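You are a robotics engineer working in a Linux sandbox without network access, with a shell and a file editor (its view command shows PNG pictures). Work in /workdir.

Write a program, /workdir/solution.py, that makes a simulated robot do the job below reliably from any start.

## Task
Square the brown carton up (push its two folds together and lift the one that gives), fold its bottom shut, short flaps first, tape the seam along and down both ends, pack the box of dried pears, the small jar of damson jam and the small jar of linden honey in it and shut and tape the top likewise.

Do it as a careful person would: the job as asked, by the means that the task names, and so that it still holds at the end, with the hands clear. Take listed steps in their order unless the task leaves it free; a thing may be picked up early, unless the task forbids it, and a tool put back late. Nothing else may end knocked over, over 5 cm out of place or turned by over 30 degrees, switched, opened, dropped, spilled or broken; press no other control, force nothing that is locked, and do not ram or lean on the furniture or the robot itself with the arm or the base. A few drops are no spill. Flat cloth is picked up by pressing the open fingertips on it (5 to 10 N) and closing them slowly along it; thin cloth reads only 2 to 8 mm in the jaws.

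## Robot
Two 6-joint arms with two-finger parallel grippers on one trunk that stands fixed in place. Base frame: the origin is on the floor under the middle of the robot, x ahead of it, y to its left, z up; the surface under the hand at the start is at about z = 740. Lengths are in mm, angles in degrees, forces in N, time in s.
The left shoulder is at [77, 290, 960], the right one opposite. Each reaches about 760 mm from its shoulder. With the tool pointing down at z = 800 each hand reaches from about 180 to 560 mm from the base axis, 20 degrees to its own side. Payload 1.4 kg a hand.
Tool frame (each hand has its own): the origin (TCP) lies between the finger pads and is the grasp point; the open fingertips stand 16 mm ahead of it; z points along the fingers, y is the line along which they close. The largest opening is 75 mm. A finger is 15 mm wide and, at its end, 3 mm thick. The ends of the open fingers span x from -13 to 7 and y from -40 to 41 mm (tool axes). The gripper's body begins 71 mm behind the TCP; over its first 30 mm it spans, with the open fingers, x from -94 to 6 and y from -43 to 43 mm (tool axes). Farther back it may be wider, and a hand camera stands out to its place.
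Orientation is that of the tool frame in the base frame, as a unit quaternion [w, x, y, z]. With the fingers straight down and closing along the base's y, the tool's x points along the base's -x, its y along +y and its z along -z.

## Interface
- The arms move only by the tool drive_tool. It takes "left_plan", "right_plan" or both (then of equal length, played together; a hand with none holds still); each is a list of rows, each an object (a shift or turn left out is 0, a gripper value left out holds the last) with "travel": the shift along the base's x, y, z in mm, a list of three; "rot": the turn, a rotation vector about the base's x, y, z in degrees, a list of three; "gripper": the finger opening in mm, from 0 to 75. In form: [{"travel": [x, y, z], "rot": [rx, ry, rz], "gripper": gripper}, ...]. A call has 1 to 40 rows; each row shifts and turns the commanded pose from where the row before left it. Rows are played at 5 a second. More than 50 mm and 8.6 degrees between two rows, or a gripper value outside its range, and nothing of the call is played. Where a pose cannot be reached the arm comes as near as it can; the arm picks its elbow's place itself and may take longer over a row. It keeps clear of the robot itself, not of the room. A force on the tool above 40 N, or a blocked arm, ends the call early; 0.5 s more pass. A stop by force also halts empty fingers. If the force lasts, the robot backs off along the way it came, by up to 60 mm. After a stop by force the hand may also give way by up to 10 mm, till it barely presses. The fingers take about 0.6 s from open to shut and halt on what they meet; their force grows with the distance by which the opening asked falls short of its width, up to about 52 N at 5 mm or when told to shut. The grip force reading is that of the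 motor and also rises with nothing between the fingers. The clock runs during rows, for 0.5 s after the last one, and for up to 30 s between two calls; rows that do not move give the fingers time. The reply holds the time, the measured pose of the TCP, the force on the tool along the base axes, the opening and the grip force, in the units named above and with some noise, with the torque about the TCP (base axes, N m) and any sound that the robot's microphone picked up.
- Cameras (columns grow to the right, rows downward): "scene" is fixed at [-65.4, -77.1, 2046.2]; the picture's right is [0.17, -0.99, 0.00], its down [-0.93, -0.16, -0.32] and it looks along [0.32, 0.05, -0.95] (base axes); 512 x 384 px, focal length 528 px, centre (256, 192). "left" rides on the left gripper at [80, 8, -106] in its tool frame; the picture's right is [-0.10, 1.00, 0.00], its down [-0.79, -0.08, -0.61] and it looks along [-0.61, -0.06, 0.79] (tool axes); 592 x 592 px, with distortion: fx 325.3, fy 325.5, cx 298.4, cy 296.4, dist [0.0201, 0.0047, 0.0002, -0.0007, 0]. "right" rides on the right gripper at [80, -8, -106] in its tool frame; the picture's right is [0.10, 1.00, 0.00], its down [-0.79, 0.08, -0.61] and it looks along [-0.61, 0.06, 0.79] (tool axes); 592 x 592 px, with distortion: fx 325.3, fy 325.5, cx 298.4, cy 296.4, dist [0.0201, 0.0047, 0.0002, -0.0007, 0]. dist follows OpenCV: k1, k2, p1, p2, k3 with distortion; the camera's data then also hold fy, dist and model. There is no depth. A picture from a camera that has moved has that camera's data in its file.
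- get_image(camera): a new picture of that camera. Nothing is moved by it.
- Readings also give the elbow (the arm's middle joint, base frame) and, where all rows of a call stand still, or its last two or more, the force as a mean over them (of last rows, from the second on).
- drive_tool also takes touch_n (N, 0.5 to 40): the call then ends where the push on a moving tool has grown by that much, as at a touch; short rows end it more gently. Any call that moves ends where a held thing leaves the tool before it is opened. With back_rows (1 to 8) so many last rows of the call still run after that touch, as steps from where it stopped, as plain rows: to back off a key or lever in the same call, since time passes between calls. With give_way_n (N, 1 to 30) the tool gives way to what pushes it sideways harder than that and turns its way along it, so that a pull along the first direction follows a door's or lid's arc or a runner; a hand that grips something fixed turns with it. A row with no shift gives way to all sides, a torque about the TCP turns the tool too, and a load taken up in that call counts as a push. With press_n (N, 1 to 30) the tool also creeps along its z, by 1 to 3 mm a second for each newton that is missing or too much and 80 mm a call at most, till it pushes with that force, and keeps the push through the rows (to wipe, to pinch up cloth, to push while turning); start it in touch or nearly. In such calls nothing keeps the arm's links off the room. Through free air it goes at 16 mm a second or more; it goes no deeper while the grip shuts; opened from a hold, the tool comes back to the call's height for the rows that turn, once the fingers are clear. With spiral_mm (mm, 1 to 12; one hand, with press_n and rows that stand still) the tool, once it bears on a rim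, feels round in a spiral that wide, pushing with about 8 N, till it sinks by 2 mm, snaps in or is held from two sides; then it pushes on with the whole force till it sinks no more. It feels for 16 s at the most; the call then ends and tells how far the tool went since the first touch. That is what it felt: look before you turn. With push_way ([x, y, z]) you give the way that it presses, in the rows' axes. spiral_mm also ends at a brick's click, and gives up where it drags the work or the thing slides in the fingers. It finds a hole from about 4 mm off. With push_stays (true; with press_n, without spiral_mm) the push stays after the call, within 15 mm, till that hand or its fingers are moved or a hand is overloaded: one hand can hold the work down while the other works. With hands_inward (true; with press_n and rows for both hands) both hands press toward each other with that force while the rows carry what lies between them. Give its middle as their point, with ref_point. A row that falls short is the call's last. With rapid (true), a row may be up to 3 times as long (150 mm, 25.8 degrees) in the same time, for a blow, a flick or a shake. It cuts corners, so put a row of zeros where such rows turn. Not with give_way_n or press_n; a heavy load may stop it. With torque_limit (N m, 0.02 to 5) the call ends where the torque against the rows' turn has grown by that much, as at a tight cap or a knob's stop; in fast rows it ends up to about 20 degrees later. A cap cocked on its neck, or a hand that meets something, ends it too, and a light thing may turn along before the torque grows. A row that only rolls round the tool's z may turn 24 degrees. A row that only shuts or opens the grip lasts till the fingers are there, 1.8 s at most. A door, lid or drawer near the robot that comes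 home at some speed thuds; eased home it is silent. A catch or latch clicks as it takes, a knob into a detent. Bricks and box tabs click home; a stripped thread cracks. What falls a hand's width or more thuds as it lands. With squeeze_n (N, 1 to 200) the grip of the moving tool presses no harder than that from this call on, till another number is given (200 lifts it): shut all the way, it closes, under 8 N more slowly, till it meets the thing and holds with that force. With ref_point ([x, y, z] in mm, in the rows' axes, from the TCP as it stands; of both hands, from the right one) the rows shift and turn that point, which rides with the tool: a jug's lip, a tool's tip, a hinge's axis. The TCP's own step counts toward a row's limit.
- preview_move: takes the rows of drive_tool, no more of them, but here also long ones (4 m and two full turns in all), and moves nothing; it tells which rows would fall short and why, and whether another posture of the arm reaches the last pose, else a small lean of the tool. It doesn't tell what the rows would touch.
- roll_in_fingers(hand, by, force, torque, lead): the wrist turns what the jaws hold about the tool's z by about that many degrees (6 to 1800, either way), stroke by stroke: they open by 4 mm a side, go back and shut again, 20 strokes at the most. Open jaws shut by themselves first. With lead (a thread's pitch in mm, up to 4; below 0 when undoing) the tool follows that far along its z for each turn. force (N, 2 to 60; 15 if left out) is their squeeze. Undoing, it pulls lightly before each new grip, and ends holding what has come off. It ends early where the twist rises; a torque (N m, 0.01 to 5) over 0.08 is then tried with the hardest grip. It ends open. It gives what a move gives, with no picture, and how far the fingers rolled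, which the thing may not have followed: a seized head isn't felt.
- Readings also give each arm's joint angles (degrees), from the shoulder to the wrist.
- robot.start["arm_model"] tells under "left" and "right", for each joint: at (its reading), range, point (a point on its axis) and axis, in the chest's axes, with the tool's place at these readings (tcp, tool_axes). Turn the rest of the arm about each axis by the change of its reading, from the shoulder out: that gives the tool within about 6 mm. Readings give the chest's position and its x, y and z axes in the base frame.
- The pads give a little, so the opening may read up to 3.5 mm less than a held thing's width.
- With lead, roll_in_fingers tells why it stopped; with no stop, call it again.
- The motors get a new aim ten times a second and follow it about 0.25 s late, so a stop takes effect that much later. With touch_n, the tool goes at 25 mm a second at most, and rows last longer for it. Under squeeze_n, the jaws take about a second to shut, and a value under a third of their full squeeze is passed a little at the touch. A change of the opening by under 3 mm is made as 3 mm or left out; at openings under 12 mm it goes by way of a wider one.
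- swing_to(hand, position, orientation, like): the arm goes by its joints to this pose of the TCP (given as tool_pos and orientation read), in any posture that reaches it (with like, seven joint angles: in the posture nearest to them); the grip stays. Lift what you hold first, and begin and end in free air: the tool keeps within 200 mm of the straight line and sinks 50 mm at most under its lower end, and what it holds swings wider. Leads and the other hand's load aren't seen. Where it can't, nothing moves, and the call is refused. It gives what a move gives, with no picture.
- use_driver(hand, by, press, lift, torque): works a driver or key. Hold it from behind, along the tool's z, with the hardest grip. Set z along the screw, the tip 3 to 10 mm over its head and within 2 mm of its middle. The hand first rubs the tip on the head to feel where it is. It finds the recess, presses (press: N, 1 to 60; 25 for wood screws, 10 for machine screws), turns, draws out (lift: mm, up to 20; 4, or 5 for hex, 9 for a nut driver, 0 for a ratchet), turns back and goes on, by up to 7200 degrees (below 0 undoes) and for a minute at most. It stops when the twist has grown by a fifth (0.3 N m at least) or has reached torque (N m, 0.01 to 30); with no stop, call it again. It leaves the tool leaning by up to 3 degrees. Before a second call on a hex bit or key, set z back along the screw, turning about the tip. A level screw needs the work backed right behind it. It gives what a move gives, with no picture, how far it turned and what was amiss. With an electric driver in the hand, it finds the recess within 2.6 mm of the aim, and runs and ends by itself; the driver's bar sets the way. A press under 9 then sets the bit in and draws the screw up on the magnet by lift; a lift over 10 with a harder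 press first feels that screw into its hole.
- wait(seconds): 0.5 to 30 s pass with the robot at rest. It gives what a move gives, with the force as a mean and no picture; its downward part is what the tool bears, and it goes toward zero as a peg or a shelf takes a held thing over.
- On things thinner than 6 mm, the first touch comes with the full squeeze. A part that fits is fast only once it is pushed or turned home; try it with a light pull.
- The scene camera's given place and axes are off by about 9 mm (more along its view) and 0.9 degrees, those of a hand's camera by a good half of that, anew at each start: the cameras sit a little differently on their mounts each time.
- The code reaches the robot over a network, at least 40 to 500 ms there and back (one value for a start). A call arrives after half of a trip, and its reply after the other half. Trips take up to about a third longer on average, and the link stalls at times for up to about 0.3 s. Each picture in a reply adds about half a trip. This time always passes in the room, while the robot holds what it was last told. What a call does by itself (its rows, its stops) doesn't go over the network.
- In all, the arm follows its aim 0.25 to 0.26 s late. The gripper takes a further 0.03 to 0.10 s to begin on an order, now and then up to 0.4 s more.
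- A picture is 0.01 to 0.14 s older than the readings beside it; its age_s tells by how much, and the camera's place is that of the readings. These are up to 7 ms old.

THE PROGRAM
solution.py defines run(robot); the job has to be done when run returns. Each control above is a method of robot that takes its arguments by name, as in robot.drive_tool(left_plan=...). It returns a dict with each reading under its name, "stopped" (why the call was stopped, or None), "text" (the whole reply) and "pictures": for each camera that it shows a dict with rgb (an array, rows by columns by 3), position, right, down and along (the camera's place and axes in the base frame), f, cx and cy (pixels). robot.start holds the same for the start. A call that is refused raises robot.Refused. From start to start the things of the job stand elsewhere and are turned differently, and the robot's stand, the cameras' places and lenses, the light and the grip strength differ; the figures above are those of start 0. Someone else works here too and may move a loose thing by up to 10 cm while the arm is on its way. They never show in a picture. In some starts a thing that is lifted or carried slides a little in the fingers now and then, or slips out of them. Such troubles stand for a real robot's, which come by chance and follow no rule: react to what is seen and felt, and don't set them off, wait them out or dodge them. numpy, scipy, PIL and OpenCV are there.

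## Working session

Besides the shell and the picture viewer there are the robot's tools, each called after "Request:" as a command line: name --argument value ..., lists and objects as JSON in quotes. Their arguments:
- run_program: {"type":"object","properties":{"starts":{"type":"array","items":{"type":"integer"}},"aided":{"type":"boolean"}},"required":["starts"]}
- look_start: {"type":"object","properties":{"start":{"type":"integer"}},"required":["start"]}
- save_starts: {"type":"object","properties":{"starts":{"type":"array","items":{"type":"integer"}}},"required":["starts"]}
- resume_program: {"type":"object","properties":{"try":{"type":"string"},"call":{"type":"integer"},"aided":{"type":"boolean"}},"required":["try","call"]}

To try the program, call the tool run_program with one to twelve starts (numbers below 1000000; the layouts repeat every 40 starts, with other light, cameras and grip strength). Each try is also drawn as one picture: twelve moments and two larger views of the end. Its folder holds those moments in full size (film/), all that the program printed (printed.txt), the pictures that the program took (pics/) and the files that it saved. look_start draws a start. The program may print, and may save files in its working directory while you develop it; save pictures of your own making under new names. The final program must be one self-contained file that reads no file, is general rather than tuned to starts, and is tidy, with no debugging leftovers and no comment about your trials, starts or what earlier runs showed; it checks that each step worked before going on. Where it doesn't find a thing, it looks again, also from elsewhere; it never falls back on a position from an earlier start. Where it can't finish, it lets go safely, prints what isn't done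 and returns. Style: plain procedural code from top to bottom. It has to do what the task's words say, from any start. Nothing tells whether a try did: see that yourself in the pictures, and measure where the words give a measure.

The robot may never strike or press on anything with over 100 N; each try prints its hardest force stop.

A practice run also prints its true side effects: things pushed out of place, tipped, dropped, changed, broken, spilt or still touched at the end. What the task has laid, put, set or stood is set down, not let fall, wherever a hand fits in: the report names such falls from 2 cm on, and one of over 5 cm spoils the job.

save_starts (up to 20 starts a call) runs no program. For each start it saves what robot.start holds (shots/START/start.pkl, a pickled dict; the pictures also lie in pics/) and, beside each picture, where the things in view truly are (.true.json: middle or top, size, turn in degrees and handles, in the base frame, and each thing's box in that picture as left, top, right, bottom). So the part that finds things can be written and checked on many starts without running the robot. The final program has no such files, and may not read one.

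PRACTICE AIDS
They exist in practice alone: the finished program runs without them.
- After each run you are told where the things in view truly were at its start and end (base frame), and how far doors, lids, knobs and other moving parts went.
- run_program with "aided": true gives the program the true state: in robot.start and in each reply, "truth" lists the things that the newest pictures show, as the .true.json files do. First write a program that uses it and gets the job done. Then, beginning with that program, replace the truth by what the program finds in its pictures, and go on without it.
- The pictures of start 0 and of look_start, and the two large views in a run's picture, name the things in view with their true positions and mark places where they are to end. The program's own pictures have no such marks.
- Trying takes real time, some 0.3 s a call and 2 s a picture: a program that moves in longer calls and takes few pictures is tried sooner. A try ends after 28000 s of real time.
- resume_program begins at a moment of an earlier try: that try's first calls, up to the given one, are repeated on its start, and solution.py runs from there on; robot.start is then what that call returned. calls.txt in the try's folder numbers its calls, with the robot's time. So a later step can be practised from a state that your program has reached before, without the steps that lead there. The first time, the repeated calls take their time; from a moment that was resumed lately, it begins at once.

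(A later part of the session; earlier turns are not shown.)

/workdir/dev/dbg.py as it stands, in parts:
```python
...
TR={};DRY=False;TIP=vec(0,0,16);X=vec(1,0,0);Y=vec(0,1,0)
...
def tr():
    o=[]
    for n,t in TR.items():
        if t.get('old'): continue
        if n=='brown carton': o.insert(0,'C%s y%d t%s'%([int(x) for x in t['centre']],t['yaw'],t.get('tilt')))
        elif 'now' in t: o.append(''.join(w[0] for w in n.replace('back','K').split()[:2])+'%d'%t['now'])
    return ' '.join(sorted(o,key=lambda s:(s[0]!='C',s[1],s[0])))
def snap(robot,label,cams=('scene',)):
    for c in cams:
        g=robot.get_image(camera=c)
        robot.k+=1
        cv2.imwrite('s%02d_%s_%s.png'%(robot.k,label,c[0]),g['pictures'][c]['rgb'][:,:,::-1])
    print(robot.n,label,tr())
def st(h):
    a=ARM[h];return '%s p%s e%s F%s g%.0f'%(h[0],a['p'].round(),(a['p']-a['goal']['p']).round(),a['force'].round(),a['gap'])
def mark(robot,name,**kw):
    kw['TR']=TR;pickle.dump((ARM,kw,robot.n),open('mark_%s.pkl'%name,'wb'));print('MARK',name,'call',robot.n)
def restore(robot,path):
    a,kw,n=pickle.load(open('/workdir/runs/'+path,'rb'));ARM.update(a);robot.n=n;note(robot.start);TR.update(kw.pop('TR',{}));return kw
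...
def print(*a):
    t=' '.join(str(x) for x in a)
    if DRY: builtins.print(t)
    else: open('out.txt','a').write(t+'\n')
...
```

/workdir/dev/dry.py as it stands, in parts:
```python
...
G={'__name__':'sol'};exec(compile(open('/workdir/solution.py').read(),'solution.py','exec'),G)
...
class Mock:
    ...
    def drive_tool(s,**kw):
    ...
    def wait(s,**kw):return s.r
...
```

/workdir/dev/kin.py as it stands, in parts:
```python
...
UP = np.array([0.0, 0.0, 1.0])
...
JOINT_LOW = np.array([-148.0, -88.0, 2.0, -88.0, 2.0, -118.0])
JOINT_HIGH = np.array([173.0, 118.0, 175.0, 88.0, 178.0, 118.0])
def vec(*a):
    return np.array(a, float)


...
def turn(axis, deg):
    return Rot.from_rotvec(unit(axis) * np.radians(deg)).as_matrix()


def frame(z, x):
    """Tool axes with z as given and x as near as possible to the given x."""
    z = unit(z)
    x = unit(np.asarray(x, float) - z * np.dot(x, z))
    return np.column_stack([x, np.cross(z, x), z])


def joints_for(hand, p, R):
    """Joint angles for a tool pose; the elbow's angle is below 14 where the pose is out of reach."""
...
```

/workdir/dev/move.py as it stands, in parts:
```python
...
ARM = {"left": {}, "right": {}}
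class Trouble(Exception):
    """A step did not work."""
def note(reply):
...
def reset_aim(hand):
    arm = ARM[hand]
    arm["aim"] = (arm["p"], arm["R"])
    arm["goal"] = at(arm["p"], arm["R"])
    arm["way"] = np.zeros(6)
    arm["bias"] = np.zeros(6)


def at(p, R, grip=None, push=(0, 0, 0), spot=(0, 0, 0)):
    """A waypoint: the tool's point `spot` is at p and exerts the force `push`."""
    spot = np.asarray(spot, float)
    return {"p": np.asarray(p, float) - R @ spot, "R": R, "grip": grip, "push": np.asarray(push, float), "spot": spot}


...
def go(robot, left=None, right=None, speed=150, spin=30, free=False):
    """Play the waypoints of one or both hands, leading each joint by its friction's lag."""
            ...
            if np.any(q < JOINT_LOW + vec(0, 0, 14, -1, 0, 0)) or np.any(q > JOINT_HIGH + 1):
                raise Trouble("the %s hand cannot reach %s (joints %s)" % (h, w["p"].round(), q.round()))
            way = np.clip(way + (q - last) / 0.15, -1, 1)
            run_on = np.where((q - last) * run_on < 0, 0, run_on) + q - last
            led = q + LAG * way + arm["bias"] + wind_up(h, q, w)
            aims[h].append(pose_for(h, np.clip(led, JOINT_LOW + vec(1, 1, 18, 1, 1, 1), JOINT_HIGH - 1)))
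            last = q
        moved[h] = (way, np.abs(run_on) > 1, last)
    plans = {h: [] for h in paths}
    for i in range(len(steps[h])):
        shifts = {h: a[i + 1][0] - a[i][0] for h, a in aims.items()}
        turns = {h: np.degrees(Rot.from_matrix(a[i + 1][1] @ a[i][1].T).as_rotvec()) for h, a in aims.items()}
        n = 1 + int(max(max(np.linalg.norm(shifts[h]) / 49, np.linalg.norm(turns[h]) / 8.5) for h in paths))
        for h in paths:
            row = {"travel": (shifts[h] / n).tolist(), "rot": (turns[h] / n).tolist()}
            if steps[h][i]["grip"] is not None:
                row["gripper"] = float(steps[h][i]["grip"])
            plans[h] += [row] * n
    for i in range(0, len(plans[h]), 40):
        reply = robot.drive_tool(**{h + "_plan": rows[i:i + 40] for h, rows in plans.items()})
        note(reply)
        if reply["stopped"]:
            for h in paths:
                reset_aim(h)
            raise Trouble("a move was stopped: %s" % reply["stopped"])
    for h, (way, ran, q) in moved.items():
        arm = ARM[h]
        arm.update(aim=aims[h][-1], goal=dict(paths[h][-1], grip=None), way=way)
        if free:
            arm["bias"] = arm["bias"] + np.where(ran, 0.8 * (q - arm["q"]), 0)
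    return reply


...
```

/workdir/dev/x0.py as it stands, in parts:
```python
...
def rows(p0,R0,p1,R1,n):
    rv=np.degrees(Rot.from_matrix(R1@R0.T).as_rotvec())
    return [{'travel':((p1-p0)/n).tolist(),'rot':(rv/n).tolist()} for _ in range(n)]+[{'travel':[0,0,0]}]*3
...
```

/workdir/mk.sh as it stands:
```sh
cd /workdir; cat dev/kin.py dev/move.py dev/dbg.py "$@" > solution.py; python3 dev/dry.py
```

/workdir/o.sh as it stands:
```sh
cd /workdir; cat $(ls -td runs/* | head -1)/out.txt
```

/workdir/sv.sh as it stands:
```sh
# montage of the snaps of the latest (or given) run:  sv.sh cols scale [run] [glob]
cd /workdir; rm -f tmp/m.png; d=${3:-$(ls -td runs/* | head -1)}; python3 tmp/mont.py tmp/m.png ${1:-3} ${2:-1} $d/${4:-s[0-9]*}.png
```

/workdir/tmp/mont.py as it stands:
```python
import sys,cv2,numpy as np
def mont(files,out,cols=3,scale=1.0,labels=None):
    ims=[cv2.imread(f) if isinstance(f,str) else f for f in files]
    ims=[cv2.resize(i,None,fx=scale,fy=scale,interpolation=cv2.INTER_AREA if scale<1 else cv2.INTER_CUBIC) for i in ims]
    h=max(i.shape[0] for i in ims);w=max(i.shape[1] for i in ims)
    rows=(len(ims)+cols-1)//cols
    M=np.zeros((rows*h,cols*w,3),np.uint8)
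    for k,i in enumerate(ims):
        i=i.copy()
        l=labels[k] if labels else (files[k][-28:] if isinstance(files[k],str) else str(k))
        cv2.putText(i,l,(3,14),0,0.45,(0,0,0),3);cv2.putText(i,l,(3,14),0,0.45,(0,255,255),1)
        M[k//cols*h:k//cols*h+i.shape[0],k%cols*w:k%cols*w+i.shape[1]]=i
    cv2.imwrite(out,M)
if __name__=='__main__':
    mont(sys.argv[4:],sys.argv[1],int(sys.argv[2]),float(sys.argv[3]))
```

```bash
cd /workdir && cat dev/x2.py && ls runs && ./o.sh | tail -40
```

```text
def main(robot):
    k=restore(robot,'024_start1/mark_b.pkl')
    c=vec(440,-22,0);W=turn(UP,-4.5)
    def mv(**kw):
        go(robot,**kw);print(st('left'),st('right'),tr())
    P=lambda x,y,z:c+W@vec(x,y,z)
    IN=lambda g:vec(0,g/2,16)
    L=W@frame((0.35,-0.6,-0.7),-X)
    R=lambda t:W@turn(Y,-t)@frame((0,0.7,-0.7),-Y)
    mv(left=at(P(-20,60,950),L,0,spot=TIP),right=[at(P(0,-150,1000),ARM['right']['goal']['R'],spot=TIP),at(P(45,-125,985),R(10),50,spot=IN(50)),at(P(48,-90,950),R(10),50,spot=IN(50))],free=True)
    mv(left=at(P(-20,50,900),L,0,spot=TIP,push=-2*UP),right=[at(P(52,-62,930),R(10),spot=IN(50)),at(P(54,-62,907),R(15),spot=IN(50),push=-2*UP)],speed=40)
    snap(robot,'in',('right',))
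    for t,x,g in((25,60,30),(35,66,10),(50,68,0),(65,68,0)):
        mv(right=at(P(x,-62,908+t/20),R(t),g,spot=IN(g),push=-3*UP),speed=30,spin=15)
    snap(robot,'rolled',('right','scene'))
    assert DRY or TR['back bottom flap']['now']>30;mark(robot,'r')
    robot.wait(seconds=4)
    mv(right=at(P(68,-62,910),R(45),g,spot=TIP,push=-7*UP),speed=30,spin=15)
    def lng(t,r=56,f=0,y=25):
        return at(P(-70,y,912)+W@turn(Y,t)@vec(-10,0,r),L,0,spot=TIP,push=f*turn(Y,t)@X)
    mv(left=[at(P(-20,70,1000),L,spot=TIP),at(P(-110,60,1000),L,spot=TIP),lng(-25)],free=True)
    for t in (10,30,60,90):
        mv(left=lng(t,f=4),right=at(P(68,-62,910),R(45),g,spot=TIP,push=(-4*np.cos(np.radians(t)),0,-7)),speed=30)
    robot.wait(seconds=4)
    snap(robot,'near',('scene',))
    mark(robot,'a')
    mv(right=[at(P(68,-62,912),R(45),14,spot=TIP),at(P(68,-62,912)-100*R(45)[:,2],R(45),14,spot=TIP)],speed=60)
    mv(left=[lng(60),lng(20,80)],speed=40)
    snap(robot,'rel',('scene',))
    mark(robot,'b')
003_start0
004_start0
005_start1
005_start24
006_start1
007_start1
008_start1
009_start1
010_start1
011_start1
012_start1
013_start1
014_start1
015_start1
016_start1
017_start1
018_start1
019_start1
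020_start1
021_start1
022_start1
023_start1
024_start1
025_start1
026_start1
027_start1
028_start1
l p[424.  52. 960.] e[ 4.  2. -2.] F[-0. -0.  2.] g0 r p[ 496. -128.  960.] e[-7.  1. -5.] F[ 1. -1.  2.] g50 C[369, -13, 861] y-95 t90 Kb-1 fb-1 lb72 rb71 ft0 lt1 rt0 Kw92 lw87 rw87
l p[421.  43. 908.] e[ 2.  3. -3.] F[0. 0. 3.] g0 r p[ 513. -101.  926.] e[ 4. -0.  2.] F[5. 0. 2.] g50 C[369, -13, 861] y-95 t90 Kb-1 fb-1 lb106 rb98 ft0 lt1 rt0 Kw92 lw87 rw87
127 in C[369, -13, 861] y-95 t90 Kb-1 fb-1 lb106 rb98 ft0 lt1 rt0 Kw92 lw87 rw87
l p[421.  42. 908.] e[ 2.  2. -3.] F[-0. -0.  3.] g0 r p[ 508. -102.  926.] e[ 5. -2. -0.] F[5. 0. 2.] g30 C[366, -12, 861] y-96 t90 Kb3 fb-1 lb106 rb98 ft0 lt1 rt0 Kw92 lw87 rw87
   ! 129 stopped in row 4 (right hand): the held thing left the tool; the commanded pose is now the measured one
line 234 line 250 line 241 line 169 Trouble('a move was stopped: stopped in row 4 (right hand): the held thing left the tool; the commanded pose is now the measured one')
```

```bash
cd /workdir && python3 - <<'E'
s=open('dev/move.py').read()
a=s.index("    plans = {h: [] for h in paths}")
b=s.index("    for h, (way, ran, q) in moved.items():")
s=s[:a]+'''    reply = play(robot, {h: [aim + (w["grip"],) for aim, w in zip(aims[h][1:], steps[h])] for h in paths})
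'''+s[b:]
s=s.replace("arm.update(aim=aims[h][-1], goal","arm.update(goal")
a=s.index("def go(")
s=s[:a]+'''def play(robot, aims):
    """Drive through the aims (place, axes, opening); a thing that slides out of the jaws is left to the caller."""
    done, count = 0, len(next(iter(aims.values())))
    while done < count:
        plans, ends = {h: [] for h in aims}, []
        while done < count:
            shifts = {h: a[done][0] - ARM[h]["aim"][0] for h, a in aims.items()}
            turns = {h: np.degrees(Rot.from_matrix(a[done][1] @ ARM[h]["aim"][1].T).as_rotvec()) for h, a in aims.items()}
            n = 1 + int(max(max(np.linalg.norm(shifts[h]) / 49, np.linalg.norm(turns[h]) / 8.5) for h in aims))
            if len(ends) + n > 40:
                break
            for h, a in aims.items():
                row = {"travel": (shifts[h] / n).tolist(), "rot": (turns[h] / n).tolist()}
                if a[done][2] is not None:
                    row["gripper"] = float(a[done][2])
                plans[h] += [row] * n
                ARM[h]["aim"] = a[done][:2]
            ends += [done] * n
            done += 1
        reply = robot.drive_tool(**{h + "_plan": rows for h, rows in plans.items()})
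        note(reply)
        if reply["stopped"]:
            for h in aims:
                ARM[h]["aim"] = (ARM[h]["p"], ARM[h]["R"])
            row = re.search(r"row (\\d+).*left the tool", reply["stopped"])
            if not row:
                for h in aims:
                    reset_aim(h)
                raise Trouble("a move was stopped: %s" % reply["stopped"])
            done = ends[min(int(row.group(1)), len(ends)) - 1]
    return reply


'''+s[a:]
open('dev/move.py','w').write(s)
k=open('dev/kin.py').read()
open('dev/kin.py','w').write("import re\n\n"+k)
E
./mk.sh dev/x2.py | tail; cat dev/dry.py
```

```text
dry left [  7. -28.  80.   4.  52.  24.] [ 47.  45. 118.  45.  79.  51.] t=34
dry right [  -2.  -62.   18. -107.   28. -177.] [ 66.  65. 180.  97.  99. 179.] t=34
import sys,pickle,json,os,runpy,numpy as np
from scipy.spatial.transform import Rotation as Rot
os.makedirs('/workdir/tmp/dry',exist_ok=True);os.chdir('/workdir/tmp/dry')
S=int(os.environ.get('S',1))
G={'__name__':'sol'};exec(compile(open('/workdir/solution.py').read(),'solution.py','exec'),G)
G['DRY']=True
class Mock:
    class Refused(Exception):pass
    def __init__(s):
        s.start=pickle.load(open(f'/workdir/shots/{S}/start.pkl','rb'))
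        s.start['truth']=sum([json.load(open(f'/workdir/shots/{S}/pics/000_{c}.true.json'))['things'] for c in('scene','left','right')],[])
        s.r=dict(s.start);s.lo={h:np.full(6,999.) for h in G['SIDE']};s.hi={h:np.full(6,-999.) for h in G['SIDE']};s.t=0
    def drive_tool(s,**kw):
        r=dict(s.r)
        for h in('left','right'):
            a=G['ARM'][h];p,R=a['aim'];rows=kw.get(h+'_plan',[])
            for row in rows:
                p=p+row.get('travel',[0,0,0]);R=Rot.from_rotvec(np.radians(row.get('rot',[0,0,0]))).as_matrix()@R
                if 'gripper' in row:r[h+'_opening']=row['gripper']
                q=G['joints_for'](h,p,R);s.lo[h]=np.minimum(s.lo[h],q);s.hi[h]=np.maximum(s.hi[h],q)
            x,y,z,w=Rot.from_matrix(R).as_quat();r[h+'_tool_pos']=list(p);r[h+'_orientation']=[w,x,y,z]
            r[h+'_joint angles']=list(np.insert(G['joints_for'](h,p,R),2,0))
        s.t+=0.7+0.2*len(kw.get('left_plan',kw.get('right_plan')))
        r.pop('truth',None);s.r=r;return r
    def wait(s,**kw):return s.r
    def get_image(s,**kw):return {'pictures':s.start['pictures']}
m=Mock()
G['print']=lambda *a,**k: (print(*a) if 'line ' in str(a[0]) or os.environ.get('V') else None)
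G['run'](m)
for h in m.lo:print('dry',h,m.lo[h].round(),m.hi[h].round(),'t=%d'%m.t)
```

```bash
cd /workdir && python3 - <<'E'
s=open('dev/dry.py').read()
old=s[s.index("            for row in rows:"):s.index("            x,y,z,w=Rot")]
new='''            p2,R2=p,R
            for row in rows:
                if 'gripper' in row:r[h+'_opening']=row['gripper']
            for row in rows[::-1]:
                q=G['joints_for'](h,p2,R2);s.lo[h]=np.minimum(s.lo[h],q);s.hi[h]=np.maximum(s.hi[h],q)
                p2=p2-row.get('travel',[0,0,0]);R2=Rot.from_rotvec(-np.radians(row.get('rot',[0,0,0]))).as_matrix()@R2
'''
open('dev/dry.py','w').write(s.replace(old,new))
E
./mk.sh dev/x2.py | tail
```

```text
dry left [20. -8. 93. 15. 60. 31.] [ 32.  22. 119.  38.  69.  44.] t=32
dry right [  5. -10.  74. -47.  48. -79.] [ 23.  29. 142.  59.  72.  33.] t=32
```

Request:
resume_program --try "024_start1" --call 123 --aided true

```text
start 1: the program ran to its end; ended at 400 s after 21 calls; force stops 0; side effects: parcel back bottom is still touched; picture: runs/029_start1/film.png
truly, at the start (base frame, mm): brown carton middle [446.0, -31.0, 742.0], turned -75.0 degrees; box of dried pears middle [648.0, 197.0, 770.0], turned -98.0 degrees; brown carton inside top [403.0, -43.0, 813.0], turned -75.0 degrees; small jar of damson jam middle [620.0, 29.0, 776.0], turned 70.0 degrees; small jar of linden honey middle [533.0, 219.0, 776.0], turned -125.0 degrees; brown carton front bottom flap middle [363.0, -54.0, 742.0], turned to 0.0 degrees (shut 90.0, open 0.0); brown carton left bottom flap middle [359.0, -24.0, 748.0], turned to 0.0 degrees (shut 90.0, open 0.0); brown carton back bottom flap middle [399.0, -189.0, 751.0], turned to 0.0 degrees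 (shut 90.0, open 0.0); brown carton left wall middle [438.0, -2.0, 748.0], turned to 2.0 degrees (shut 90.0, open 0.0); brown carton right bottom flap middle [411.0, -217.0, 744.0], turned to -0.0 degrees (shut 90.0, open 0.0); brown carton back wall middle [482.0, -167.0, 751.0], turned to 178.0 degrees (shut 90.0, open 0.0); brown carton right wall middle [490.0, -196.0, 744.0], turned to 2.0 degrees (shut 90.0, open 0.0); brown carton left top flap middle [518.0, 19.0, 748.0], turned to 0.0 degrees (shut 90.0, open 0.0); brown carton front top flap middle [529.0, -9.0, 742.0], turned to 0.0 degrees (shut 90.0, open 0.0); brown carton back top flap middle [566.0, -144.0, 751.0], turned to 0.0 degrees (shut 90.0, open 0.0); brown carton right top flap middle [570.0, -174.0, 744.0], turned to -0.0 degrees (shut 90.0, open 0.0)
truly, at the end (base frame, mm): brown carton middle [392.0, -48.0, 873.0], turned -130.0 degrees; box of dried pears middle [648.0, 197.0, 770.0], turned -98.0 degrees; brown carton inside top [448.0, -87.0, 923.0], turned -130.0 degrees; small jar of damson jam middle [624.0, 28.0, 776.0], turned 76.0 degrees; small jar of linden honey middle [543.0, 214.0, 776.0], turned -122.0 degrees; brown carton right bottom flap middle [406.0, -138.0, 936.0], turned to 85.9 degrees (shut 90.0, open 0.0); brown carton back bottom flap middle [488.0, -116.0, 962.0], turned to 33.3 degrees (shut 90.0, open 0.0); brown carton front bottom flap middle [398.0, -39.0, 958.0], turned to 8.6 degrees (shut 90.0, open 0.0); brown carton right wall middle [382.0, -172.0, 892.0], turned to 89.1 degrees (shut 90.0, open 0.0); brown carton back wall middle [501.0, -140.0, 884.0], turned to 90.9 degrees (shut 90.0, open 0.0); brown carton left bottom flap middle [490.0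, -36.0, 920.0], turned to 83.4 degrees (shut 90.0, open 0.0); brown carton right top flap middle [380.0, -184.0, 810.0], turned to 0.0 degrees (shut 90.0, open 0.0); brown carton back top flap middle [499.0, -153.0, 799.0], turned to 1.1 degrees (shut 90.0, open 0.0); brown carton left wall middle [511.0, -17.0, 865.0], turned to 89.1 degrees (shut 90.0, open 0.0); brown carton front top flap middle [390.0, -61.0, 787.0], turned to -0.7 degrees (shut 90.0, open 0.0); brown carton left top flap middle [509.0, -30.0, 784.0], turned to 1.2 degrees (shut 90.0, open 0.0)
truly, parts that move: brown carton front bottom flap turns from 90 (shut) to 0 (open) degrees: 0 at the start, -3.1 to 19.9 on the way, 8.6 at the end; brown carton left bottom flap turns from 90 (shut) to 0 (open) degrees: 0 at the start, 0 to 105.7 on the way, 83.4 at the end; brown carton back bottom flap turns from 90 (shut) to 0 (open) degrees: 0 at the start, -1.4 to 64.4 on the way, 33.3 at the end; brown carton left wall turns from 90 (shut) to 0 (open) degrees: 2 at the start, 2 to 91.7 on the way, 89.1 at the end; brown carton right bottom flap turns from 90 (shut) to 0 (open) degrees: -0 at the start, -0 to 100.4 on the way, 85.9 at the end; brown carton back wall turns from 90 (shut) to 0 (open) degrees: 178 at the start, 88.3 to 178 on the way, 90.9 at the end; brown carton right wall turns from 90 (shut) to 0 (open) degrees: 2 at the start, 2 to 91.7 on the way, 89.1 at the end; brown carton left top flap turns from 90 (shut) to 0 (open) degrees: 0 at the start, 0 to 1.2 on the way, 1.2 at the end
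```

```bash
cd /workdir && ./o.sh; ./sv.sh 3 1
```

```text
l p[424.  52. 959.] e[ 4.  2. -2.] F[ 0. -0.  2.] g0 r p[ 496. -127.  961.] e[-7.  1. -4.] F[ 1. -1.  2.] g50 C[369, -13, 861] y-95 t90 Kb-1 fb-1 lb72 rb71 ft0 lt1 rt0 Kw92 lw87 rw87
l p[421.  43. 909.] e[ 2.  3. -2.] F[-0. -0.  3.] g0 r p[ 513. -101.  926.] e[ 4. -0.  1.] F[5. 0. 2.] g50 C[369, -13, 861] y-95 t90 Kb-1 fb-1 lb105 rb98 ft0 lt1 rt0 Kw92 lw87 rw87
127 in C[369, -13, 861] y-95 t90 Kb-1 fb-1 lb105 rb98 ft0 lt1 rt0 Kw92 lw87 rw87
l p[421.  42. 909.] e[ 2.  3. -3.] F[0. 1. 3.] g0 r p[ 508. -103.  925.] e[ 6. -2. -1.] F[5. 1. 2.] g30 C[366, -12, 861] y-96 t90 Kb3 fb-1 lb105 rb100 ft0 lt1 rt0 Kw92 lw87 rw87
l p[422.  41. 908.] e[ 2.  2. -3.] F[0. 0. 3.] g0 r p[ 501. -103.  924.] e[ 3. -3.  2.] F[ 4. -0.  4.] g10 C[370, -11, 861] y-97 t90 Kb26 fb-1 lb105 rb95 ft1 lt1 rt0 Kw92 lw87 rw87
l p[422.  41. 908.] e[ 3.  2. -3.] F[1. 0. 2.] g0 r p[ 496. -102.  920.] e[ 2. -2.  3.] F[ 2. -2.  4.] g4 C[370, -11, 861] y-98 t90 Kb48 fb-1 lb105 rb92 ft2 lt1 rt0 Kw91 lw88 rw88
l p[422.  41. 908.] e[ 3.  1. -3.] F[-1.  0.  2.] g0 r p[ 495. -101.  917.] e[ 3. -1.  1.] F[-1. -2. 10.] g4 C[373, -11, 861] y-98 t90 Kb64 fb-3 lb105 rb93 ft0 lt1 rt0 Kw91 lw89 rw89
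133 rolled C[373, -11, 861] y-98 t90 Kb64 fb-3 lb105 rb93 Kt1 ft0 lt1 rt0 Kw91 lw89 rw89
MARK r call 133
l p[422.  41. 908.] e[ 3.  2. -4.] F[-1. -0.  2.] g0 r p[498. -99. 921.] e[4. 1. 3.] F[-1. -1.  6.] g3 C[372, -11, 861] y-99 t90 Kb44 fb-1 lb105 rb89 Kt1 ft0 lt1 rt0 Kw88 lw91 rw91
l p[332.  25. 964.] e[-3.  4. -6.] F[-1. -0.  1.] g0 r p[498. -99. 921.] e[3. 1. 3.] F[-1.  1.  5.] g3 C[372, -10, 861] y-99 t90 Kb44 fb-1 lb87 rb89 Kt1 ft0 lt1 rt0 Kw88 lw91 rw91
l p[377.  21. 982.] e[10.  2.  1.] F[-7.  1. -2.] g0 r p[496. -98. 920.] e[2. 2. 2.] F[2. 0. 6.] g3 C[374, -9, 863] y-100 t90 Kb44 fb8 lb87 rb89 Kt0 ft0 lt1 rt0 Kw89 lw91 rw91
l p[387.  19. 976.] e[ 1.  2. -0.] F[-9.  2.  1.] g0 r p[497. -99. 921.] e[3. 1. 3.] F[4. 0. 6.] g3 C[377, -7, 864] y-101 t91 Kb44 fb15 lb87 rb89 Kt0 ft0 lt1 rt0 Kw89 lw91 rw91
l p[401.  15. 967.] e[-10.   0.   7.] F[-9.  3.  4.] g0 r p[ 502. -108.  922.] e[ 8. -8.  4.] F[6. 1. 5.] g3 C[389, -9, 863] y-105 t90 Kb43 fb18 lb87 rb88 Kt4 ft-1 lt1 rt0 Kw88 lw91 rw91
l p[406.  11. 951.] e[-17.  -3.  18.] F[-9.  4. 13.] g0 r p[ 507. -117.  921.] e[ 13. -17.   3.] F[6. 0. 3.] g3 C[398, -13, 861] y-108 t90 Kb43 fb19 lb87 rb88 Kt4 ft-4 lt1 rt0 Kw88 lw91 rw91
142 near C[399, -14, 861] y-109 t90 Kb43 fb19 lb87 rb88 Kt4 ft-5 lt1 rt0 Kw88 lw91 rw91
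MARK a call 142
l p[418.  21. 921.] e[ -5.   7. -12.] F[ 0. -0.  2.] g0 r p[ 446. -166.  978.] e[ 7. -0.  8.] F[ 3.  0. -1.] g14 C[393, -48, 873] y-130 t86 Kb33 fb8 lb83 rb85 Kt1 ft-1 lt1 rt0 Kw90 lw89 rw89
l p[ 390.   16. 1008.] e[ 5. -2.  6.] F[ 1.  0. -2.] g0 r p[ 445. -167.  977.] e[ 7. -0.  7.] F[3. 1. 0.] g14 C[392, -48, 873] y-130 t85 Kb33 fb8 lb83 rb85 Kt1 ft0 lt1 rt0 Kw90 lw89 rw89
145 rel C[392, -48, 873] y-130 t85 Kb33 fb8 lb83 rb85 Kt1 ft0 lt1 rt0 Kw90 lw89 rw89
MARK b call 145
```

View /workdir/tmp/m.png

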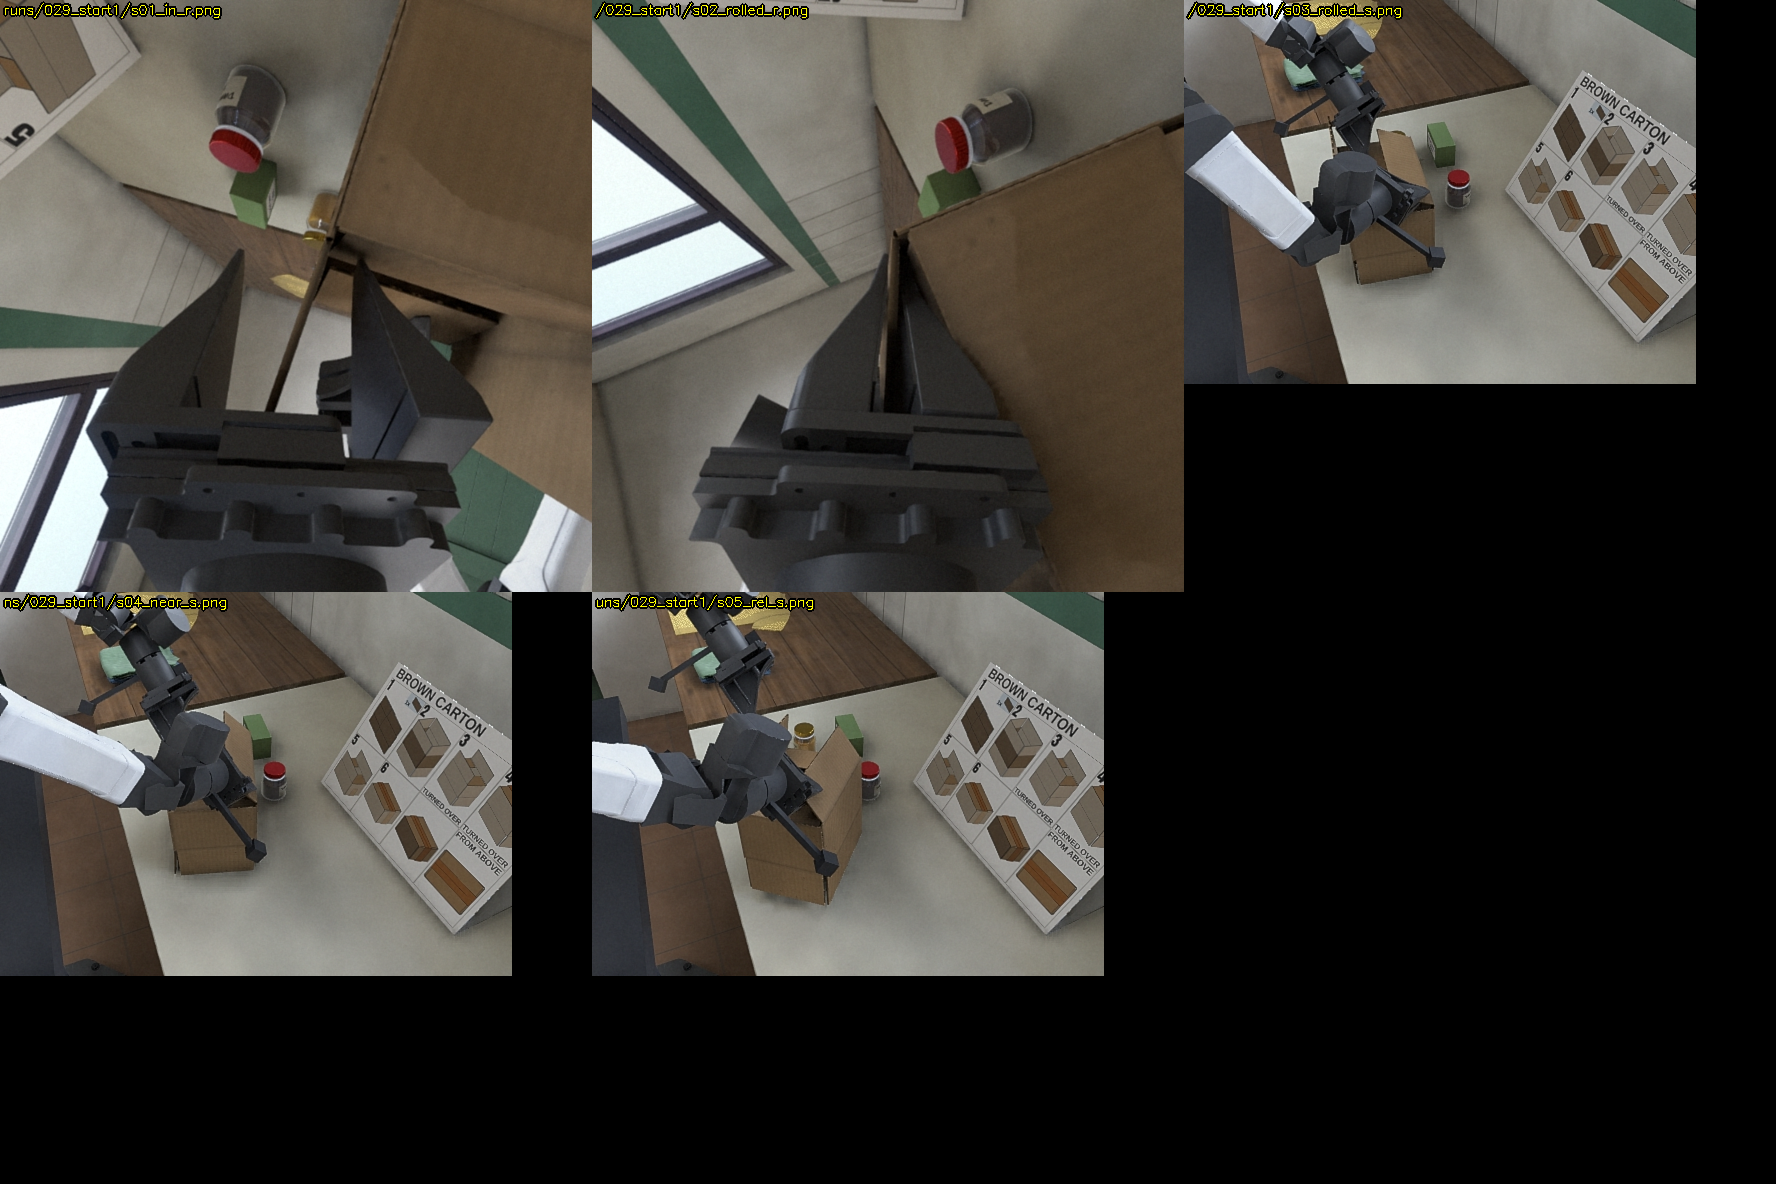

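```bash
cd /workdir
cat > dev/x2.py <<'E'
def main(robot):
    k=restore(robot,'024_start1/mark_b.pkl')
    K=[vec(440,-22,0),turn(UP,-94.5)]
    def mv(**kw):
        go(robot,**kw);print(st('left'),st('right'),tr())
    P=lambda x,y,z:K[0]+K[1]@vec(x,y,z)
    H=912
    def pinch(side,t,g,r=0,off=0,s=-62,e=35,f=0):
        T=K[1]@turn(X,side*t)
        R=T@frame((np.cos(np.radians(e)),0,-np.sin(np.radians(e))),-X)
        return at(P(s,side*70,H)+T@vec(0,-side*off,r),R,g,spot=(0,-side*g/2,16),push=-f*UP)
    mv(left=[pinch(1,0,50,r=95,off=23,s=-80),pinch(1,0,50,r=40,off=23)],free=True)
    mv(left=pinch(1,0,0,r=40,off=0),speed=30)
    path=[]
    for u in np.linspace(0,1,6)[1:]:
        K[:]=[vec(440-20*u,-22-18*u,0),turn(UP,-94.5+49.5*u)];path.append(pinch(1,0,0,r=40))
    mv(left=path,speed=60,spin=20)
    snap(robot,'turned',('left','scene'))
    mark(robot,'t')
    Rr=K[1]@frame((-0.5,0.35,-0.8),-Y)
    mv(left=pinch(1,0,40,r=40,off=12),right=[at(P(90,-20,1010),Rr,0,spot=TIP)],free=True)
    mv(left=pinch(1,10,50,r=20,off=12),right=[at(P(60,-20,950),Rr,0,spot=TIP)],speed=60)
    mv(left=pinch(1,12,50,r=-2,off=14,f=2),right=at(P(50,-20,900),Rr,0,spot=TIP,push=-2*UP),speed=40)
    mv(left=[pinch(1,25,30,r=2,off=10,f=3),pinch(1,35,10,r=4,off=4,f=3),pinch(1,50,0,r=8,f=3),pinch(1,68,0,r=8,f=3)],speed=30,spin=15)
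    snap(robot,'rolled',('left',))
    mv(right=[at(P(90,-30,1010),Rr,0,spot=TIP),at(P(120,-130,1010),Rr,0,spot=TIP)],free=True)
    robot.wait(seconds=3)
    mv(left=[pinch(1,52,0,r=8,f=1),pinch(1,50,35,r=9),pinch(1,48,35,r=12,off=3),pinch(1,45,35,r=50,off=8,s=-130)],speed=50,spin=15)
    snap(robot,'one',('left',))
    mark(robot,'o')
    mv(left=[pinch(-1,0,50,r=50,off=23,s=-135,e=25),pinch(-1,0,50,r=30,off=23,s=-78,e=25)],speed=80)
    mv(left=[pinch(-1,5,0,r=30,s=-78,e=25,f=2)],speed=30,spin=15)
    snap(robot,'two0',('left',))
    mv(left=[pinch(-1,t,0,r=30,s=-78,e=25,f=3) for t in (20,40,60,78)],speed=30,spin=20)
    robot.wait(seconds=4)
    snap(robot,'two',('left',))
    mv(left=[pinch(-1,56,0,r=30,s=-78,e=25,f=1),pinch(-1,52,30,r=30,off=6,s=-78,e=25),pinch(-1,50,30,r=31,off=8,s=-80,e=25),pinch(-1,50,30,r=45,off=8,s=-135,e=25)],speed=50,spin=15)
    snap(robot,'rel',('left','scene'))
    mark(robot,'b')
E
./mk.sh dev/x2.py
```

```text
line 253 line 276 line 260 line 181 Trouble('the right hand cannot reach [ 464. -124. 1019.] (joints [ 12.  50.  28.  96.  53. -20.])')
dry left [ 14.   1.  20.   2.  36. -73.] [ 30.  58. 123.  87.  79.  27.] t=8
dry right [999. 999. 999. 999. 999. 999.] [-999. -999. -999. -999. -999. -999.] t=8
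```

```bash
cd /workdir && sed -i 's/Rr=K\[1\]@frame((-0.5,0.35,-0.8),-Y)/Rr=K[1]@frame((-0.4,0.55,-0.73),(1,-0.5,0))/; s/P(90,-20,1010)/P(90,-10,1000)/; s/P(60,-20,950)/P(70,-10,950)/; s/P(50,-20,900)/P(58,-5,902)/; s/P(90,-30,1010)/P(90,-20,1000)/; s/P(120,-130,1010)/P(120,-130,1000)/' dev/x2.py && ./mk.sh dev/x2.py
```

```text
dry left [ 14. -22.  20. -78.  36. -73.] [ 61.  58. 158.  87. 132.  74.] t=41
dry right [  -2.    5.   78.   33.   47. -116.] [ 21.  21. 105.  72.  72.  31.] t=41
```

Request:
resume_program --try "024_start1" --call 123 --aided true

```text
start 1: the program ran to its end; ended at 374 s after 9 calls; force stops 1, the hardest at 40 N; side effects: parcel back bottom is still touched; parcel front bottom is still touched; picture: runs/030_start1/film.png
truly, at the start (base frame, mm): brown carton middle [446.0, -31.0, 742.0], turned -75.0 degrees; box of dried pears middle [648.0, 197.0, 770.0], turned -98.0 degrees; brown carton inside top [403.0, -43.0, 813.0], turned -75.0 degrees; small jar of damson jam middle [620.0, 29.0, 776.0], turned 70.0 degrees; small jar of linden honey middle [533.0, 219.0, 776.0], turned -125.0 degrees; brown carton front bottom flap middle [363.0, -54.0, 742.0], turned to 0.0 degrees (shut 90.0, open 0.0); brown carton left bottom flap middle [359.0, -24.0, 748.0], turned to 0.0 degrees (shut 90.0, open 0.0); brown carton back bottom flap middle [399.0, -189.0, 751.0], turned to 0.0 degrees (shut 90.0, open 0.0); brown carton left wall middle [438.0, -2.0, 748.0], turned to 2.0 degrees (shut 90.0, open 0.0); brown carton right bottom flap middle [411.0, -217.0, 744.0], turned to -0.0 degrees (shut 90.0, open 0.0); brown carton back wall middle [482.0, -167.0, 751.0], turned to 178.0 degrees (shut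 90.0, open 0.0); brown carton right wall middle [490.0, -196.0, 744.0], turned to 2.0 degrees (shut 90.0, open 0.0); brown carton left top flap middle [518.0, 19.0, 748.0], turned to 0.0 degrees (shut 90.0, open 0.0); brown carton front top flap middle [529.0, -9.0, 742.0], turned to 0.0 degrees (shut 90.0, open 0.0); brown carton back top flap middle [566.0, -144.0, 751.0], turned to 0.0 degrees (shut 90.0, open 0.0); brown carton right top flap middle [570.0, -174.0, 744.0], turned to -0.0 degrees (shut 90.0, open 0.0)
truly, at the end (base frame, mm): brown carton middle [384.0, -95.0, 861.0], turned -44.0 degrees; box of dried pears middle [648.0, 197.0, 770.0], turned -98.0 degrees; small jar of damson jam middle [620.0, 29.0, 776.0], turned 70.0 degrees; brown carton right bottom flap middle [480.0, -90.0, 922.0], turned to 71.3 degrees (shut 90.0, open 0.0); brown carton left bottom flap middle [383.0, 3.0, 918.0], turned to 77.8 degrees (shut 90.0, open 0.0); brown carton back bottom flap middle [475.0, 4.0, 951.0], turned to 11.2 degrees (shut 90.0, open 0.0); brown carton front bottom flap middle [384.0, -94.0, 948.0], turned to 6.0 degrees (shut 90.0, open 0.0); brown carton right wall middle [506.0, -112.0, 863.0], turned to 90.6 degrees (shut 90.0, open 0.0); brown carton left wall middle [359.0, 28.0, 863.0], turned to 90.6 degrees (shut 90.0, open 0.0); brown carton back wall middle [481.0, 11.0, 865.0], turned to 89.4 degrees (shut 90.0, open 0.0); brown carton back top flap middle [483.0, 12.0, 779.0], turned to 0.5 degrees (shut 90.0, open 0.0); brown carton right top flap middle [508.0, -110.0, 781.0], turned to 0.0 degrees (shut 90.0, open 0.0); brown carton front top flap middle [385.0, -93.0, 775.0], turned to -1.0 degrees (shut 90.0, open 0.0);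 carton leaflet middle [840.0, -185.0, 873.0], turned -86.0 degrees
truly, parts that move: brown carton front bottom flap turns from 90 (shut) to 0 (open) degrees: 0 at the start, -1.4 to 10.7 on the way, 6 at the end; brown carton left bottom flap turns from 90 (shut) to 0 (open) degrees: 0 at the start, 0 to 78.5 on the way, 77.8 at the end; brown carton back bottom flap turns from 90 (shut) to 0 (open) degrees: 0 at the start, -1.4 to 11.2 on the way, 11.2 at the end; brown carton left wall turns from 90 (shut) to 0 (open) degrees: 2 at the start, 2 to 90.6 on the way, 90.6 at the end; brown carton right bottom flap turns from 90 (shut) to 0 (open) degrees: -0 at the start, -0 to 71.3 on the way, 71.3 at the end; brown carton back wall turns from 90 (shut) to 0 (open) degrees: 178 at the start, 89.4 to 178 on the way, 89.4 at the end; brown carton right wall turns from 90 (shut) to 0 (open) degrees: 2 at the start, 2 to 90.6 on the way, 90.6 at the end; brown carton left top flap turns from 90 (shut) to 0 (open) degrees: 0 at the start, 0 to 1.2 on the way, 1.2 at the end
```

```bash
cd /workdir && ./o.sh; ./sv.sh 4 0.7
```

```text
l p[512.  52. 946.] e[ -5.   5. -15.] F[ 7. -1.  0.] g50 r p[404. -88. 991.] e[ 1.  3. -2.] F[ 0.  0. -2.] g0 C[369, -13, 861] y-95 t90 Kb-1 fb-1 lb72 rb71 ft0 lt1 rt0 Kw92 lw87 rw87
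l p[519.  50. 960.] e[ 4.  2. -1.] F[ 7. -2.  1.] g3 r p[405. -88. 991.] e[ 1.  2. -2.] F[-1.  1. -2.] g0 C[375, -14, 862] y-95 t87 Kb0 fb-1 lb72 rb71 ft0 lt1 rt0 Kw92 lw87 rw87
l p[416.  63. 968.] e[0. 1. 6.] F[ 3. -0.  0.] g3 r p[405. -88. 992.] e[ 1.  2. -1.] F[-1.  1. -2.] g0 C[369, -89, 873] y-47 t85 Kb-1 fb-1 lb72 rb71 ft0 lt1 rt0 Kw93 lw87 rw87
129 turned C[374, -88, 873] y-46 t85 Kb-1 fb-1 lb72 rb71 Kt1 ft0 rt0 Kw93 lw87 rw87
MARK t call 129
l p[427.  68. 970.] e[ 5. -1.  9.] F[-3.  0. -1.] g40 r p[ 475. -120. 1009.] e[-0.  2. -2.] F[-5.  1. -3.] g0 C[382, -93, 861] y-42 t90 Kb0 fb-1 lb71 rb70 Kt1 ft0 rt0 Kw93 lw87 rw87
l p[424.  64. 953.] e[ 2. -4. 10.] F[-0.  0.  1.] g50 r p[ 464. -110.  967.] e[ 3. -3.  5.] F[ 4. -1.  1.] g0 C[382, -93, 861] y-42 t90 Kb0 fb0 lb71 rb70 Kt1 ft0 rt0 Kw93 lw87 rw87
l p[427.  67. 931.] e[ 4. -2. 10.] F[0. 0. 4.] g49 r p[486. -87. 961.] e[30.  8. 47.] F[-1. -2. 14.] g0 C[385, -90, 861] y-44 t90 Kb0 fb10 lb78 rb70 Kt1 ft0 rt0 Kw90 lw89 rw89
   ! 133 stops so far: 1, the hardest at 40 N | stopped in row 7 (right hand): the force on the tool passed its limit at 40 N (the readings are from after the stop); the commanded pose is now the measured one
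line 253 line 279 line 260 line 188 line 153 Trouble('a move was stopped: stopped in row 7 (right hand): the force on the tool passed its limit at 40 N (the readings are from after the stop); the commanded pose is now the measured one')
```

View /workdir/tmp/m.png

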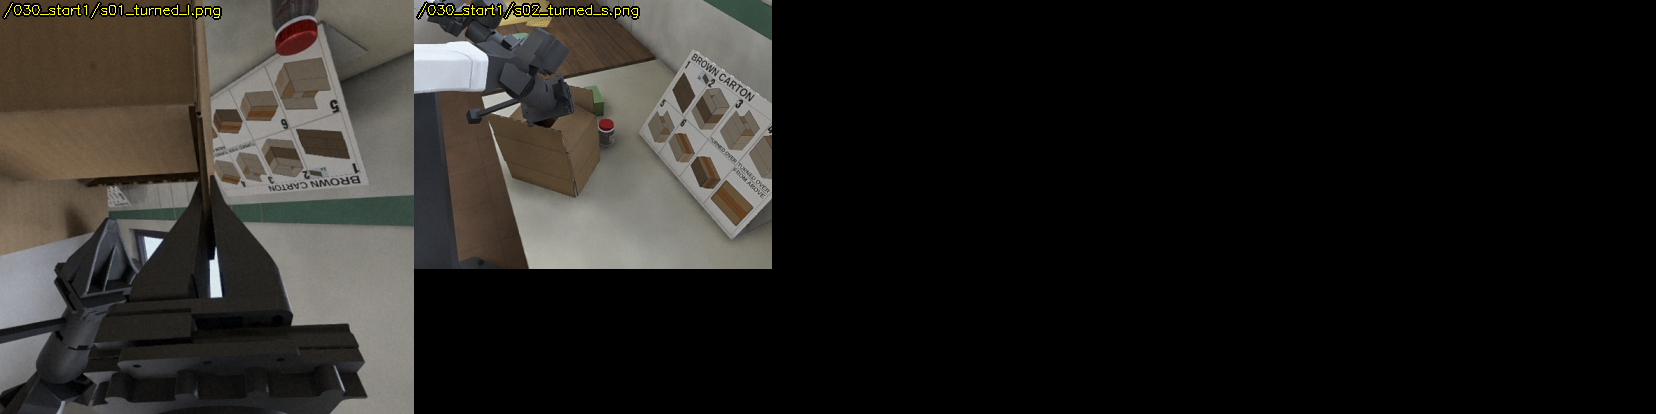

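```bash
cd /workdir && cat > dev/geo.py <<'E'
# offline clearance model (dev only)
exec(open('/workdir/dev/kin.py').read());exec(open('/workdir/dev/move.py').read())
np.set_printoptions(precision=1,suppress=True,linewidth=170)
X=vec(1,0,0);Y=vec(0,1,0);TIP=vec(0,0,16)
def _finger():
    P=[]
    for z in np.linspace(16,-60,12):
        x0=np.interp(z,[-60,-42,-35,16],[-95,-95,-55,-7]);th=np.interp(z,[-56,-9,16],[30,9,3])
        for x in np.linspace(x0,7,max(2,int((7-x0)/12)+1)):
            P+=[(x,0,z),(x,th,z)]
    return np.array(P)
FING=_finger()
def _body():
    P=[(x,y,z) for x in np.linspace(-94,6,8) for y in np.linspace(-43,43,7) for z in(-62,-85)]
    P+=[(-44+32*np.cos(a),32*np.sin(a),z) for a in np.linspace(0,6.28,12)[:-1] for z in np.linspace(-95,-200,8)]
    P+=[(x,0,-115) for x in np.linspace(0,80,8)]+[(85+a,b,-112+c) for a in(-15,15) for b in(-22,22) for c in(-15,15)]
    return np.array(P)
BODY=_body()
def cloud(w,g=0,skip=0):
    f=FING[FING[:,2]<=16-skip]+vec(0,g/2,0)
    return np.vstack([f,f*vec(1,-1,1),BODY])@w['R'].T+w['p']
def boxd(P,c,R,h):
    d=np.abs((P-c)@R)-h
    return (np.linalg.norm(np.maximum(d,0),axis=1)+np.minimum(d.max(1),0)).min()
def panels(c,W,H,fl):
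    "fl: angles of flaps '+s','-s','+n','-n'"
    o={}
    for k,a,b,half,L,h in(('+s',X,Y,100,68,H-4),('-s',-X,Y,100,68,H-4),('+n',Y,X,70,100,H),('-n',-Y,X,70,100,H)):
        o['w'+k]=(c+W@(a*(half+2)+UP*(h+740)/2),W@np.c_[a,b,UP],vec(2,L+3,(h-740)/2))
        if k in fl:
            t=np.radians(fl[k]);d=-a*np.sin(t)+UP*np.cos(t);n=a*np.cos(t)+UP*np.sin(t)
            o[k]=(c+W@(a*half+UP*h+35*d+2*n),W@np.c_[n,b,d],vec(2,L,35))
    return o
def clear(P,pan): return min((boxd(P,*v),k) for k,v in pan.items())
def margin(h,w):
    q=joints_for(h,w['p'],w['R']);return min((q-JOINT_LOW-vec(0,0,25,0,0,0)).min(),(JOINT_HIGH-q).min())
from scipy.spatial import cKDTree
def apart(A,B): return cKDTree(A).query(B)[0].min()
def dirn(az,el): return turn(UP,az)@turn(Y,el)@X
def tool(az,el,roll): return turn(UP,az)@turn(Y,el)@turn(X,roll)@turn(Y,90)
E
cat > tmp/t4.py <<'E'
exec(open('/workdir/dev/geo.py').read())
import itertools
for psi in(-45,-60,-75):
  c=vec(420,-40,0);W=turn(UP,psi);H=912
  for h,sg in(('right',1),('left',-1)):
    best=[]
    for az,el,roll,n in itertools.product(range(-45,46,15),(35,45,55,65),(-90,-45,0,45,90),(-20,0,20)):
        R=W@tool(az+(180 if sg>0 else 0),el,roll);m=99;cl=99
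        for t in(-15,30,70,125):
            tt=np.radians(t);w=at(c+W@vec(sg*(100-55*np.sin(tt)),n,H-4+55*np.cos(tt)),R,spot=TIP)
            m=min(m,margin(h,w))
            if m<3:break
            cl=min(cl,clear(cloud(w,0),{k:v for k,v in panels(c,W,H,{'+n':0,'-n':0}).items() if 'n' in k})[0])
        if m>=3:best.append((round(min(cl,2*m)),round(cl),round(m),az,el,roll,n))
    print(psi,h,sorted(best)[::-1][:5])
E
python3 tmp/t4.py
```

```text
-45 right [(16, 16, 13, -45, 35, 45, 20), (9, 9, 11, -45, 35, 90, 20), (8, 8, 8, -45, 45, 45, 0), (7, 14, 4, -45, 65, -45, 20), (7, 7, 13, -45, 35, 90, 0)]
-45 left [(27, 27, 53, 0, 55, 0, 0), (27, 27, 52, 0, 45, 0, 0), (27, 27, 40, 0, 35, 0, 0), (27, 27, 38, 0, 65, 0, 0), (16, 16, 37, 15, 65, 0, 0)]
-60 right [(24, 24, 16, -30, 35, 90, 0), (16, 16, 38, -45, 35, 45, 20), (15, 15, 12, -30, 45, 90, 0), (14, 14, 19, -45, 65, -45, 20), (14, 14, 16, -30, 45, 0, 20)]
-60 left [(27, 27, 55, 0, 45, 0, 0), (27, 27, 50, 0, 55, 0, 0), (27, 27, 44, 0, 35, 0, 0), (27, 27, 35, 0, 65, 0, 0), (24, 24, 23, 30, 35, -90, 0)]
-75 right [(24, 24, 35, -30, 35, 90, 0), (16, 16, 45, -45, 35, 45, 20), (16, 16, 13, -15, 65, 0, 0), (15, 15, 37, -30, 45, 90, 0), (14, 14, 38, -30, 45, 0, 20)]
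-75 left [(27, 27, 53, 0, 45, 0, 0), (27, 27, 46, 0, 35, 0, 0), (27, 27, 41, 0, 55, 0, 0), (27, 27, 30, 0, 65, 0, 0), (24, 24, 36, 30, 35, -90, 0)]
```

```bash
cd /workdir && cat >> dev/dbg.py <<'E'
def tool(az,el,roll): return turn(UP,az)@turn(Y,el)@turn(X,roll)@turn(Y,90)
def standing(sign=1):
    t=TR['brown carton'];W=turn(UP,t['yaw']);c=vec(*t['centre'])+sign*72*W[:,1];c[2]=0;return [c,W]
E
python3 - <<'E'
s=open('dev/x2.py').read()
a=s.index("    mv(left=[pinch(1,0,50,r=95");b=s.index("    mv(left=pinch(1,10,50")
s=s[:a]+'''    K[:]=[vec(420,-40,0),turn(UP,-60)]
    mv(left=pinch(1,0,0,r=34),speed=60,spin=20)
    mv(left=pinch(1,0,40,r=36,off=18),speed=60)
    ARM['left']['bias']*=0.3
    if not DRY: K[:]=standing()
    print(K[0])
    Rr=K[1]@tool(152,42,90)
    mv(left=pinch(1,0,40,r=40,off=12),right=[at(P(110,-20,990),Rr,0,spot=TIP)],free=True)
'''+s[b:]
s=s.replace("024_start1/mark_b","030_start1/mark_t").replace("P(70,-10,950)","P(75,0,950)").replace("P(58,-5,902)","P(58,0,902)")
open('dev/x2.py','w').write(s)
E
./mk.sh dev/x2.py
```

```text
dry left [ 15. -28. 110. -67.  25. -68.] [ 46.  32. 151.  10. 109.  68.] t=32
dry right [ -7.  10.  54.  39.  42. -13.] [17. 43. 99. 84. 67. 32.] t=32
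```

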